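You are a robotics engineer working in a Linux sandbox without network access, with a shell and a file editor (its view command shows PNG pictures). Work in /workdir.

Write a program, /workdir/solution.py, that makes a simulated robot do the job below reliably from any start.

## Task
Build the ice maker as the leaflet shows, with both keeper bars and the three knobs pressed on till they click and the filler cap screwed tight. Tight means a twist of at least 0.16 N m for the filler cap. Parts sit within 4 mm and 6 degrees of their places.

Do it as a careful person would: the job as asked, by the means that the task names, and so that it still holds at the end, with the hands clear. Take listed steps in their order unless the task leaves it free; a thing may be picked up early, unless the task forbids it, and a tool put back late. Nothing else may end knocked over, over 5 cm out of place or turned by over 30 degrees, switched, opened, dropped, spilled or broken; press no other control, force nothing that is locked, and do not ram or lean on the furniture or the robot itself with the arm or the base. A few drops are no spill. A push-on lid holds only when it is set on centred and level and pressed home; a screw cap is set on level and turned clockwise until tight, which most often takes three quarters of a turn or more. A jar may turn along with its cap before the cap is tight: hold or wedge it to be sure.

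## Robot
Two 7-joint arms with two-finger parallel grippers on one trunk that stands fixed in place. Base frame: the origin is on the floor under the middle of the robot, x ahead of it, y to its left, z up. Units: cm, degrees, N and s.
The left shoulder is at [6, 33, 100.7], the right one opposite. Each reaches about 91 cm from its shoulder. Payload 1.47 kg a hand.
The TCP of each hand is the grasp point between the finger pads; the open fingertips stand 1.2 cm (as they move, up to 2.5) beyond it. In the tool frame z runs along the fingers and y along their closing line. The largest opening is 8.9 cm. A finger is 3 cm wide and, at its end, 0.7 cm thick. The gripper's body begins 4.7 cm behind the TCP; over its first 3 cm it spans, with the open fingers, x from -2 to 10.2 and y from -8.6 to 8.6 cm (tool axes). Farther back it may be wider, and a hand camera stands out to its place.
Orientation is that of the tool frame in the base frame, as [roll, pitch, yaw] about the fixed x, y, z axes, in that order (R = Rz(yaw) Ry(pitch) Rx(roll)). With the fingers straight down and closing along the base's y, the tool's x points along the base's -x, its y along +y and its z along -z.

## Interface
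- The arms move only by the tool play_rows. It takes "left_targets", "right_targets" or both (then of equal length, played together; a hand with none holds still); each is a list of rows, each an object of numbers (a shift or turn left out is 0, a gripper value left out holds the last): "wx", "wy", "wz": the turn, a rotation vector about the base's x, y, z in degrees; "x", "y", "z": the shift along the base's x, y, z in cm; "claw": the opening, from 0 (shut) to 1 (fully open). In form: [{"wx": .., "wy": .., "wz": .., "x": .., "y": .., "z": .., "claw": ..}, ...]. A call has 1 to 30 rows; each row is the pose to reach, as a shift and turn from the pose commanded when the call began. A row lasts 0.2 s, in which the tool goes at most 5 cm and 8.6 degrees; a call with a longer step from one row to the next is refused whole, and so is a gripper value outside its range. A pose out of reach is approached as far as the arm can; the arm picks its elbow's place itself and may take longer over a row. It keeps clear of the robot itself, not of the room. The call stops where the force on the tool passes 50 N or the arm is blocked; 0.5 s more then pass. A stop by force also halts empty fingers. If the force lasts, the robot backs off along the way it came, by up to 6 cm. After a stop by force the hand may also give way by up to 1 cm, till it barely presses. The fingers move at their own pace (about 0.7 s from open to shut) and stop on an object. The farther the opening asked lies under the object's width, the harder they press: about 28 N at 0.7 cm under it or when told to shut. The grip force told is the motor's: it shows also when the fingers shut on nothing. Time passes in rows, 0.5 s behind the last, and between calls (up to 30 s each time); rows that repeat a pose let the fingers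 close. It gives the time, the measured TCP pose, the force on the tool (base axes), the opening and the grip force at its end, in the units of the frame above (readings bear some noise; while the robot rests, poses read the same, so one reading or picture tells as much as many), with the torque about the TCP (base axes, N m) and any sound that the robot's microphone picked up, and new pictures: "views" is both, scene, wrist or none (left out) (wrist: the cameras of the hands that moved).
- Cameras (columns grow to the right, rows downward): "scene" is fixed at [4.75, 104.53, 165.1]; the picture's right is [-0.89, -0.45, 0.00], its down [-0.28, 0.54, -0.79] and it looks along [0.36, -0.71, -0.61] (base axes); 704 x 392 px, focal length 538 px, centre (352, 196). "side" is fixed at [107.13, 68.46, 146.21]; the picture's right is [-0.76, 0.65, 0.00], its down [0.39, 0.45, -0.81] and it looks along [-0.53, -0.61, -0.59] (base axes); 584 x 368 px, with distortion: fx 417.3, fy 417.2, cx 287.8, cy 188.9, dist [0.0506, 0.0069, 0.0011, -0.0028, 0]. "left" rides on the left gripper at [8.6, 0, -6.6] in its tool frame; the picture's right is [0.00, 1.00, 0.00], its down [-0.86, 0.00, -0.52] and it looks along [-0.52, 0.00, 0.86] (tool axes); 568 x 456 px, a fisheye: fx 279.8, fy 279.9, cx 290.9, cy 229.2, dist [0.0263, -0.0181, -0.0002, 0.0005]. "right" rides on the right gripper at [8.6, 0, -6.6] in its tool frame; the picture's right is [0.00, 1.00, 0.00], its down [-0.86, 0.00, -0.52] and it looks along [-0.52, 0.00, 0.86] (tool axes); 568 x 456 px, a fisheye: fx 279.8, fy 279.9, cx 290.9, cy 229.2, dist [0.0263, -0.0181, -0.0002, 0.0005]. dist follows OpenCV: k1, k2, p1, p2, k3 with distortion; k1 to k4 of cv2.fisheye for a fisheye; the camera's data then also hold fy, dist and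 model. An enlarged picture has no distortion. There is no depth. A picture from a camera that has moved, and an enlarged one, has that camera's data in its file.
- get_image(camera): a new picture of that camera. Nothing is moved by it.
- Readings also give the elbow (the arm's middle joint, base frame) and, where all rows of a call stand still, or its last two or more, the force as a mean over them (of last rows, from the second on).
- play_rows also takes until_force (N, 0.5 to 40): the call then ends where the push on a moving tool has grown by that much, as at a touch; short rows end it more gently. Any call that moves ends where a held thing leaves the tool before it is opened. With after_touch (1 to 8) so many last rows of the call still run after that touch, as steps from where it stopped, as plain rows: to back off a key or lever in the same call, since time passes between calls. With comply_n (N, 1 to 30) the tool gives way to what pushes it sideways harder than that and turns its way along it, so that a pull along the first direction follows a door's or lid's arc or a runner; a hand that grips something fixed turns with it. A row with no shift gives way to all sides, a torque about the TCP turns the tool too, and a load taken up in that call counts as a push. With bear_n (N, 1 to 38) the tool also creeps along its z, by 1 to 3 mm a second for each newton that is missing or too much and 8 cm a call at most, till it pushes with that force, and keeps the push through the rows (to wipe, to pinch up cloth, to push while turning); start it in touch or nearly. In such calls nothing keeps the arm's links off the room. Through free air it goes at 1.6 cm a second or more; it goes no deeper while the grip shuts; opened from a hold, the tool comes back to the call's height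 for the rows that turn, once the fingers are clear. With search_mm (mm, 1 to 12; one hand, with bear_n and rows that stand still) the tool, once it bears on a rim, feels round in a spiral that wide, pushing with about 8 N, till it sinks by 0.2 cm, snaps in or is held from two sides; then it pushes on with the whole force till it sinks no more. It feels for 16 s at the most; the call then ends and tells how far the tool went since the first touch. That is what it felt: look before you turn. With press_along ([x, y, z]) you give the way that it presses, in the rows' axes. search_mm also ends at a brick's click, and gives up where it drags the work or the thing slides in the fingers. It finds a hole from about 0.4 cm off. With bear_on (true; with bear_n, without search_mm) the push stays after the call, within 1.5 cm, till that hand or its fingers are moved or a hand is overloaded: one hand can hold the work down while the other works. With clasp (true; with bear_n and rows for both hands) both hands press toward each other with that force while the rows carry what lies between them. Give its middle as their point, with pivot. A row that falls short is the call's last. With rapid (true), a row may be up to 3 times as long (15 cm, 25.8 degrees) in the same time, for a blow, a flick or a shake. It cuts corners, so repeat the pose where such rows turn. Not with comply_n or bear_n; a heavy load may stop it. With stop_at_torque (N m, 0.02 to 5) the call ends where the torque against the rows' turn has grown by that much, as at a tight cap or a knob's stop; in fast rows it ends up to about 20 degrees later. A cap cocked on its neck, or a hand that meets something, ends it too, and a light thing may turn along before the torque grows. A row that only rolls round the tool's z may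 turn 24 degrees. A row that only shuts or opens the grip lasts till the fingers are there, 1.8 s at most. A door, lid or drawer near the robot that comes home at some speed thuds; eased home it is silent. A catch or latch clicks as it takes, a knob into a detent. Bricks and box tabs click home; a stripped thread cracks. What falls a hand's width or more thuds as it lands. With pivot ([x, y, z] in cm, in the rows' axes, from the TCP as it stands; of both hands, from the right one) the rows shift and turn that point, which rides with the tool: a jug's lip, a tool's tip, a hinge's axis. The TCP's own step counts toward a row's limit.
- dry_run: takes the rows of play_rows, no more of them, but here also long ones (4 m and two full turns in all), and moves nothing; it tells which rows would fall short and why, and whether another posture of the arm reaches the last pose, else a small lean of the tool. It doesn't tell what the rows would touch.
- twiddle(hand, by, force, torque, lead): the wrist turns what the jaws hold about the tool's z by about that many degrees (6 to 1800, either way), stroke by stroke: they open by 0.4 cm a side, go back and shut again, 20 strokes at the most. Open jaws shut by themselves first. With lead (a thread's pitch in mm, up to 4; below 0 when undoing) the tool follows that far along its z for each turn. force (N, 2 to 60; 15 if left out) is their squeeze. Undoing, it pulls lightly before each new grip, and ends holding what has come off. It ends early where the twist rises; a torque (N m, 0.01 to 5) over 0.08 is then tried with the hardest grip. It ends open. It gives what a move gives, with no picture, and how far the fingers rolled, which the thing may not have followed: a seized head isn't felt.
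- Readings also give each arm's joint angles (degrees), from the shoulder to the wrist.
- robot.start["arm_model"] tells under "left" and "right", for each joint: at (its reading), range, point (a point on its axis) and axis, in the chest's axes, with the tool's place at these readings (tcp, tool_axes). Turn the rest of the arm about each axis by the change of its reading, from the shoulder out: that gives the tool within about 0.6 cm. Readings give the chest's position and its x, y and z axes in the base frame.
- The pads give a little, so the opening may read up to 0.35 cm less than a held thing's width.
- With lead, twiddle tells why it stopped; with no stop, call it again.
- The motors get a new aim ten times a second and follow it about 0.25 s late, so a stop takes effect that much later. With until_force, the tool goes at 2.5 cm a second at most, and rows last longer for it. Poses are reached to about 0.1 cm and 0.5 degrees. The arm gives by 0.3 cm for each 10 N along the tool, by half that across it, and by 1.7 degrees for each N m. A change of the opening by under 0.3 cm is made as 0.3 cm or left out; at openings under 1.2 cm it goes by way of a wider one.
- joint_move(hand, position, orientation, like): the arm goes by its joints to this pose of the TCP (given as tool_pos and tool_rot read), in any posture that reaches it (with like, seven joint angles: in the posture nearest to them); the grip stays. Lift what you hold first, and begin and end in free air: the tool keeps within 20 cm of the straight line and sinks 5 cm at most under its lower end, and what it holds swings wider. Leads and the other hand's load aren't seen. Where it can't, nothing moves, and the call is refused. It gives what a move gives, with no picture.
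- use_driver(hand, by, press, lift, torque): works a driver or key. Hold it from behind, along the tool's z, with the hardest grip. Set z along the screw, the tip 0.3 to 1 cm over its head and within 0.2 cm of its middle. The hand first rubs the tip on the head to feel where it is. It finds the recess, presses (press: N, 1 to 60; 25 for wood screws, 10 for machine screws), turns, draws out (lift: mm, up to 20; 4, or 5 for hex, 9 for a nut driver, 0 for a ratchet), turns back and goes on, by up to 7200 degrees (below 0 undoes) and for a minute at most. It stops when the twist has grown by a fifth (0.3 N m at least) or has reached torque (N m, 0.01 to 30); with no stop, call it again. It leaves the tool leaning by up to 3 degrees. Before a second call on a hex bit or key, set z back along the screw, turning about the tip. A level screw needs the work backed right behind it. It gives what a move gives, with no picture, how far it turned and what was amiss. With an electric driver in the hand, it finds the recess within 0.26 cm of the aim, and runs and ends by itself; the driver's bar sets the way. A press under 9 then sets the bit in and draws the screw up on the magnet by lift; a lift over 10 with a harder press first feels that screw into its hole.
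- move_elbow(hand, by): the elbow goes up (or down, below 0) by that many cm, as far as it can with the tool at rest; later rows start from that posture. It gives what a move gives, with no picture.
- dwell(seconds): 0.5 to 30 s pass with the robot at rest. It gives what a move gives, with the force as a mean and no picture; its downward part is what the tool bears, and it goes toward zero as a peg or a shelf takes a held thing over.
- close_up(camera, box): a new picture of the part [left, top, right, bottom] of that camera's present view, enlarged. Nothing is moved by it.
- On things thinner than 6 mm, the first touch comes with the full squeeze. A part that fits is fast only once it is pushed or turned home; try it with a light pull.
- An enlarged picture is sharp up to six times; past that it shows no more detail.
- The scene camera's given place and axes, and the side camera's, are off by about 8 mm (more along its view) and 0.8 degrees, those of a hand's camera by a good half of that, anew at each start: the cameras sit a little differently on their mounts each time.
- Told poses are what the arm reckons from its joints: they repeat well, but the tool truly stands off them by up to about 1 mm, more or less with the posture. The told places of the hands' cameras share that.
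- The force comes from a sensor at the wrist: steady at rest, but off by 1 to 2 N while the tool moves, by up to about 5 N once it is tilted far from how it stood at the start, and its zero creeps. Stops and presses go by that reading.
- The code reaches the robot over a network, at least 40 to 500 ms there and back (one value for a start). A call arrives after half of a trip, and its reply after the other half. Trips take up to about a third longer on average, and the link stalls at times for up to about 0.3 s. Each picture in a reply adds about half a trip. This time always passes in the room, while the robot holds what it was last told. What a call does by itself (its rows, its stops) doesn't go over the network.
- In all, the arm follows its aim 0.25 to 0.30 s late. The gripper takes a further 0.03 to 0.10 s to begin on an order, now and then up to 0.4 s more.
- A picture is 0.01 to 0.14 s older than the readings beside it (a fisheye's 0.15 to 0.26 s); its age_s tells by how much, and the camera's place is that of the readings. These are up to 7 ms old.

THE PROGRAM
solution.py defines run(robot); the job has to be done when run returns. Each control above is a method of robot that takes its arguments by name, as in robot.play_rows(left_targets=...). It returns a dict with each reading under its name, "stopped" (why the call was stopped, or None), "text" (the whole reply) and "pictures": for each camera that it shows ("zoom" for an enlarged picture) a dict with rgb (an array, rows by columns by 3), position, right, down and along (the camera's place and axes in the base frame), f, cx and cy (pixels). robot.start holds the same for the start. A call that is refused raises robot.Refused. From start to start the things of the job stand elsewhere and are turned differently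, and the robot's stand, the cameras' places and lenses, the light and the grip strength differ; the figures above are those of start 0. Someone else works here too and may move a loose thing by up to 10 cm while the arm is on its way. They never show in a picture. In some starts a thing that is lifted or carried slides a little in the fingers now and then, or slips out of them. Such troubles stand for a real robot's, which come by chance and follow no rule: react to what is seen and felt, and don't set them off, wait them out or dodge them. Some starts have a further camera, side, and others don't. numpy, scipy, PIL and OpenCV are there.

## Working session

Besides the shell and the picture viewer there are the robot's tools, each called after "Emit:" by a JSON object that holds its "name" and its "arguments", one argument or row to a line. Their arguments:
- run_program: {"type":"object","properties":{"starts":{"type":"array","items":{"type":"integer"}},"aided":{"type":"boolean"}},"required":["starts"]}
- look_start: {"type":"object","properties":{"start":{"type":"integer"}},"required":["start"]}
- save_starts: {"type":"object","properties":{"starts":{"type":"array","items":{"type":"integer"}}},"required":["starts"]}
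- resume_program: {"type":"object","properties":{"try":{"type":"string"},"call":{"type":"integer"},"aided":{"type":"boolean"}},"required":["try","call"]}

Start 0 reads:
t: 0.0
left_tool_pos: [38.66, 6.33, 112.67]
left_tool_rot: [180.0, 0.0, -180.0]
left_contact_force: [0.0, 0.0, 0.0]
left_torque: [0.0, 0.0, 0.0]
left_gripper_width: 8.87
left_grasp_force: 0.0
left_joint angles: [32.8, -10.0, 5.7, 101.4, 1.0, 88.5, -141.6]
left_elbow: [5.82, 32.49, 130.48]
right_tool_pos: [35.62, -29.52, 109.33]
right_tool_rot: [-180.0, -0.2, -179.7]
right_contact_force: [0.0, 0.0, 0.0]
right_torque: [0.0, 0.0, 0.0]
right_gripper_width: 8.87
right_grasp_force: 0.0
right_joint angles: [-56.1, -50.0, 37.1, 125.0, 27.7, 97.7, 153.5]
right_elbow: [-2.4, -14.8, 122.7]
chest position: [0.01, 0.02, 100.7]
chest axes: [[1.0, 0.0004, 0.0], [-0.0004, 1.0, 0.0], [0.0, 0.0, 1.0]]
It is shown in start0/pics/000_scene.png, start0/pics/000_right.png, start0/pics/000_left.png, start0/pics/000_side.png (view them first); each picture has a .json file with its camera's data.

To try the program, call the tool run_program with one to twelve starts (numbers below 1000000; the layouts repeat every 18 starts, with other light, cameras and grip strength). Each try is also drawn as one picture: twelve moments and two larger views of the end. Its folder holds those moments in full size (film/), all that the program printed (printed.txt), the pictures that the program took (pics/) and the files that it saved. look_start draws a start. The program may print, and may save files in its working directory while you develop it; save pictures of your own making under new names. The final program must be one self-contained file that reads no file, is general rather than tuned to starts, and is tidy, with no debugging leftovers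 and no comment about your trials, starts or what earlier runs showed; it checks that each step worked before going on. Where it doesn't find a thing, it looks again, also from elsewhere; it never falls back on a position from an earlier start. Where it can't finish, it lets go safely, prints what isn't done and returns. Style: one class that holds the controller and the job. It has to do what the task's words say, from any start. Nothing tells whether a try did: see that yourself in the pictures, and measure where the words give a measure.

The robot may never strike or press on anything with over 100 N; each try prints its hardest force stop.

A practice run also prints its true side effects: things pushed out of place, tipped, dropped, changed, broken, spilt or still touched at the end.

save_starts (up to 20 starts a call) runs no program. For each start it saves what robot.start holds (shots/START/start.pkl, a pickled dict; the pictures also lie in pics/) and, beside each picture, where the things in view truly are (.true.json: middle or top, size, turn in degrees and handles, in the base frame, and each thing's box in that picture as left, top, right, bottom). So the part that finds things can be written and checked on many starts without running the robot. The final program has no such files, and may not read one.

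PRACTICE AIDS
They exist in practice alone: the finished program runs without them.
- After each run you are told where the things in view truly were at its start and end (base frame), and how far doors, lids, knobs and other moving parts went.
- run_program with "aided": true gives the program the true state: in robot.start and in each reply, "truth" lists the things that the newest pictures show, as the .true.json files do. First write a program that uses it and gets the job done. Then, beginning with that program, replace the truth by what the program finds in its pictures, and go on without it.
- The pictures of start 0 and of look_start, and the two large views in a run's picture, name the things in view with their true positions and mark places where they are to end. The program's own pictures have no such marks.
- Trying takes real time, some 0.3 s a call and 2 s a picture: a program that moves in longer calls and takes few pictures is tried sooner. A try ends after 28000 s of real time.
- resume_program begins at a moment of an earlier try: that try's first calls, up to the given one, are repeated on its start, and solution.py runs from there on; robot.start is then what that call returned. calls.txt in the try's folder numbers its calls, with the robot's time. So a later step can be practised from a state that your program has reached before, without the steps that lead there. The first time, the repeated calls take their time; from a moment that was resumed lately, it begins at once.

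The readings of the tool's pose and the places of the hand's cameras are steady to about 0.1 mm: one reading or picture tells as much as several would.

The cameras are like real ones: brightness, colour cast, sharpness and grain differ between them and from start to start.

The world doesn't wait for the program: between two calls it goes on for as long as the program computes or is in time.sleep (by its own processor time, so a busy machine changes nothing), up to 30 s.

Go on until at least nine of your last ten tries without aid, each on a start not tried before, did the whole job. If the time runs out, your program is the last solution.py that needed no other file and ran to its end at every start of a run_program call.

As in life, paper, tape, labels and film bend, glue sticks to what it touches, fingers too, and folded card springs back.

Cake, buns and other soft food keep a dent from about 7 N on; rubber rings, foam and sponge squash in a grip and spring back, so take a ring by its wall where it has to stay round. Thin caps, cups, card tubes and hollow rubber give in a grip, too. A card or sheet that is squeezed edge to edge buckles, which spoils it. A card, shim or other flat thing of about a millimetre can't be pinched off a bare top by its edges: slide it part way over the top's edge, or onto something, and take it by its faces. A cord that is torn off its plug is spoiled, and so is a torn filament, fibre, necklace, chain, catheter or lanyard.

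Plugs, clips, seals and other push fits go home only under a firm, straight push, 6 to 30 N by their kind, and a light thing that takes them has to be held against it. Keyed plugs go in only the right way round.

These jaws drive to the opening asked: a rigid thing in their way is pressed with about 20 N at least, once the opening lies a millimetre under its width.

```bash
cd /workdir; ls -laR . | head -60; cat start0/pics/*.json; nproc; free -g; python3 -c "import cv2, scipy, numpy; print(cv2.__version__, scipy.__version__, numpy.__version__)"; python3 --version; pip list 2>/dev/null
```

```text
.:
total 16
drwxr-xr-x  4 agent agent 4096 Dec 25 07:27 .
drwxr-xr-x 22 root  root  4096 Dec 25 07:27 ..
drwxr-xr-x  2 agent agent 4096 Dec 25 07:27 pics
drwxr-xr-x  3 agent agent 4096 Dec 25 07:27 start0

./pics:
total 8
drwxr-xr-x 2 agent agent 4096 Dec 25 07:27 .
drwxr-xr-x 4 agent agent 4096 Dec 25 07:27 ..

./start0:
total 12
drwxr-xr-x 3 agent agent 4096 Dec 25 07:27 .
drwxr-xr-x 4 agent agent 4096 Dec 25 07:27 ..
drwxr-xr-x 2 agent agent 4096 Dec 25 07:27 pics

./start0/pics:
total 1424
drwxr-xr-x 2 agent agent   4096 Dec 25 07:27 .
drwxr-xr-x 3 agent agent   4096 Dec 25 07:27 ..
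-rw-r--r-- 1 agent agent    268 Jan  1  1970 000_left.json
-rw-r--r-- 1 agent agent 327663 Jan  1  1970 000_left.png
-rw-r--r-- 1 agent agent    270 Jan  1  1970 000_right.json
-rw-r--r-- 1 agent agent 334484 Jan  1  1970 000_right.png
-rw-r--r-- 1 agent agent    196 Jan  1  1970 000_scene.json
-rw-r--r-- 1 agent agent 451711 Jan  1  1970 000_scene.png
-rw-r--r-- 1 agent agent    275 Jan  1  1970 000_side.json
-rw-r--r-- 1 agent agent 311811 Jan  1  1970 000_side.png
{"position": [30.0, 6.25, 119.29], "right": [-0.0022, 1.0, 0.0009], "down": [0.8564, 0.0015, 0.5164], "along": [0.5164, 0.0019, -0.8564], "f": 279.8, "cx": 290.9, "cy": 229.2, "fy": 279.9, "dist": [0.0263, -0.0181, -0.0002, 0.0005], "model": "fisheye", "age_s": 0.204}{"position": [27.11, -29.6, 116.03], "right": [-0.0059, 1.0, 0.0018], "down": [0.8582, 0.0041, 0.5133], "along": [0.5133, 0.0046, -0.8582], "f": 279.8, "cx": 290.9, "cy": 229.2, "fy": 279.9, "dist": [0.0263, -0.0181, -0.0002, 0.0005], "model": "fisheye", "age_s": 0.191}{"position": [4.75, 104.53, 165.1], "right": [-0.8911, -0.4538, 0.0], "down": [-0.2758, 0.5415, -0.7942], "along": [0.3604, -0.7077, -0.6077], "f": 538.5, "cx": 352.0, "cy": 196.0, "age_s": 0.108}{"position": [107.13, 68.46, 146.21], "right": [-0.7585, 0.6517, 0.0], "down": [0.3855, 0.4486, -0.8063], "along": [-0.5255, -0.6116, -0.5915], "f": 417.3, "cx": 287.8, "cy": 188.9, "fy": 417.2, "dist": [0.0506, 0.0069, 0.0011, -0.0028, 0], "model": "radial", "age_s": 0.106}2
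               total        used        free      shared  buff/cache   available
Mem:               3           0           3           0           0           3
Swap:              0           0           0
4.12.0 1.16.1 2.3.5
Python 3.13.15
```

View /workdir/start0/pics/000_scene.png

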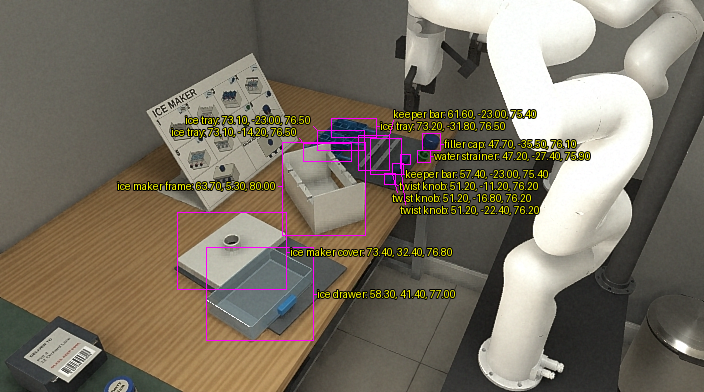

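View /workdir/start0/pics/000_right.png

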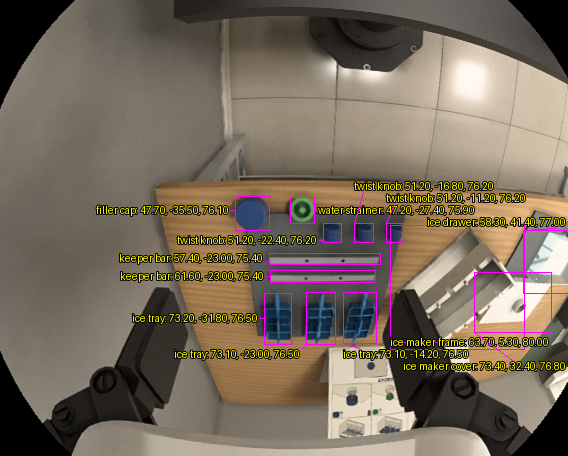

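View /workdir/start0/pics/000_left.png

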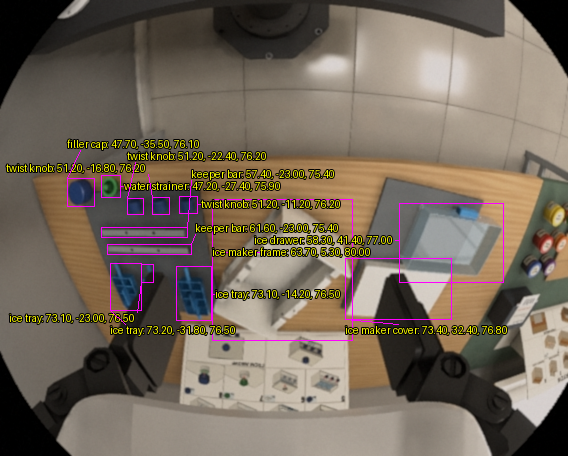

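View /workdir/start0/pics/000_side.png

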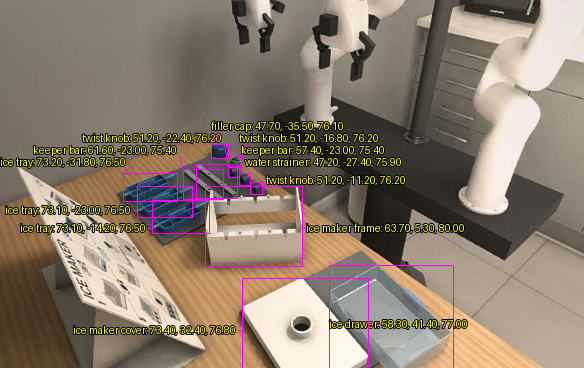

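Emit:
{"name": "save_starts", "arguments": {
  "starts": [0,1,2,3,4,5,6,7,8,9,10,11,12,13,14,15,16,17]
}}

```text
shots/0: start.pkl, pics/000_scene.true.json, pics/000_right.true.json, pics/000_left.true.json, pics/000_side.true.json
shots/1: start.pkl, pics/000_scene.true.json, pics/000_right.true.json, pics/000_left.true.json, pics/000_side.true.json
shots/2: start.pkl, pics/000_scene.true.json, pics/000_right.true.json, pics/000_left.true.json, pics/000_side.true.json
shots/3: start.pkl, pics/000_scene.true.json, pics/000_right.true.json, pics/000_left.true.json, pics/000_side.true.json
shots/4: start.pkl, pics/000_scene.true.json, pics/000_right.true.json, pics/000_left.true.json, pics/000_side.true.json
shots/5: start.pkl, pics/000_scene.true.json, pics/000_right.true.json, pics/000_left.true.json, pics/000_side.true.json
shots/6: start.pkl, pics/000_scene.true.json, pics/000_right.true.json, pics/000_left.true.json, pics/000_side.true.json
shots/7: start.pkl, pics/000_scene.true.json, pics/000_right.true.json, pics/000_left.true.json, pics/000_side.true.json
shots/8: start.pkl, pics/000_scene.true.json, pics/000_right.true.json, pics/000_left.true.json, pics/000_side.true.json
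shots/9: start.pkl, pics/000_scene.true.json, pics/000_right.true.json, pics/000_left.true.json, pics/000_side.true.json
shots/10: start.pkl, pics/000_scene.true.json, pics/000_right.true.json, pics/000_left.true.json, pics/000_side.true.json
shots/11: start.pkl, pics/000_scene.true.json, pics/000_right.true.json, pics/000_left.true.json, pics/000_side.true.json
shots/12: start.pkl, pics/000_scene.true.json, pics/000_right.true.json, pics/000_left.true.json, pics/000_side.true.json
shots/13: start.pkl, pics/000_scene.true.json, pics/000_right.true.json, pics/000_left.true.json, pics/000_side.true.json
shots/14: start.pkl, pics/000_scene.true.json, pics/000_right.true.json, pics/000_left.true.json, pics/000_side.true.json
shots/15: start.pkl, pics/000_scene.true.json, pics/000_right.true.json, pics/000_left.true.json, pics/000_side.true.json
shots/16: start.pkl, pics/000_scene.true.json, pics/000_right.true.json, pics/000_left.true.json, pics/000_side.true.json
shots/17: start.pkl, pics/000_scene.true.json, pics/000_right.true.json, pics/000_left.true.json, pics/000_side.true.json
```

```bash
cd /workdir; ls -R shots | head -40; cat shots/0/pics/*scene*.true.json
```

```text
shots:
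0
1
10
11
12
13
14
15
16
17
2
3
4
5
6
7
8
9

shots/0:
pics
start.pkl

shots/0/pics:
000_left.json
000_left.png
000_left.true.json
000_right.json
000_right.png
000_right.true.json
000_scene.json
000_scene.png
000_scene.true.json
000_side.json
000_side.png
000_side.true.json

shots/1:
pics
{"time_s": 0.0, "things": [{"name": "ice maker frame", "centre": [63.7, 5.3, 80.0], "size": [21.2, 14.0, 12.0], "yaw": -37.0, "tilt": 0, "foot_top_z": [74.0, 86.0], "box": [282, 142, 365, 235]}, {"name": "ice drawer", "centre": [58.3, 41.4, 77.0], "size": [20.0, 14.6, 4.4], "yaw": -98.0, "tilt": 0, "foot_top_z": [74.8, 79.2], "box": [206, 247, 313, 340]}, {"name": "ice tray", "centre": [73.1, -14.2, 76.5], "size": [5.6, 3.5, 16.1], "yaw": -90.0, "tilt": 90, "foot_top_z": [74.8, 78.3], "box": [303, 143, 351, 161]}, {"name": "ice tray", "centre": [73.1, -23.0, 76.5], "size": [5.6, 3.5, 16.1], "yaw": -90.0, "tilt": 90, "foot_top_z": [74.8, 78.3], "box": [317, 130, 364, 150]}, {"name": "ice tray", "centre": [73.2, -31.8, 76.5], "size": [5.6, 3.5, 16.1], "yaw": -90.0, "tilt": 90, "foot_top_z": [74.8, 78.3], "box": [331, 118, 376, 137]}, {"name": "ice maker cover", "centre": [73.4, 32.4, 76.8], "size": [22.0, 14.8, 4.1], "yaw": -99.0, "tilt": 0, "foot_top_z": [74.8, 78.9], "box": [177, 212, 286, 289]}, {"name": "water strainer", "centre": [47.2, -27.4, 75.9], "size": [4.0, 4.0, 3.0], "yaw": -172.0, "tilt": 22, "foot_top_z": [73.7, 78.1], "box": [417, 150, 430, 162]}, {"name": "keeper bar", "centre": [61.6, -23.0, 75.4], "size": [20.0, 1.4, 1.2], "yaw": -90.0, "tilt": 0, "foot_top_z": [74.8, 76.0], "box": [358, 135, 389, 170]}, {"name": "keeper bar", "centre": [57.4, -23.0, 75.4], "size": [20.0, 1.4, 1.2], "yaw": -90.0, "tilt": 0, "foot_top_z": [74.8, 76.0], "box": [370, 138, 401, 174]}, {"name":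 "twist knob", "centre": [51.2, -11.2, 76.2], "size": [2.7, 2.7, 2.2], "yaw": -90.0, "tilt": 90, "foot_top_z": [74.8, 77.5], "box": [384, 173, 395, 184]}, {"name": "twist knob", "centre": [51.2, -16.8, 76.2], "size": [2.7, 2.7, 2.2], "yaw": -90.0, "tilt": 90, "foot_top_z": [74.8, 77.5], "box": [392, 163, 403, 174]}, {"name": "twist knob", "centre": [51.2, -22.4, 76.2], "size": [2.7, 2.7, 2.2], "yaw": -90.0, "tilt": 90, "foot_top_z": [74.8, 77.5], "box": [400, 154, 410, 164]}, {"name": "filler cap", "centre": [47.7, -35.5, 76.1], "size": [5.0, 5.0, 3.1], "yaw": 9.0, "tilt": 13, "foot_top_z": [73.9, 78.2], "box": [422, 133, 440, 150]}]}
```

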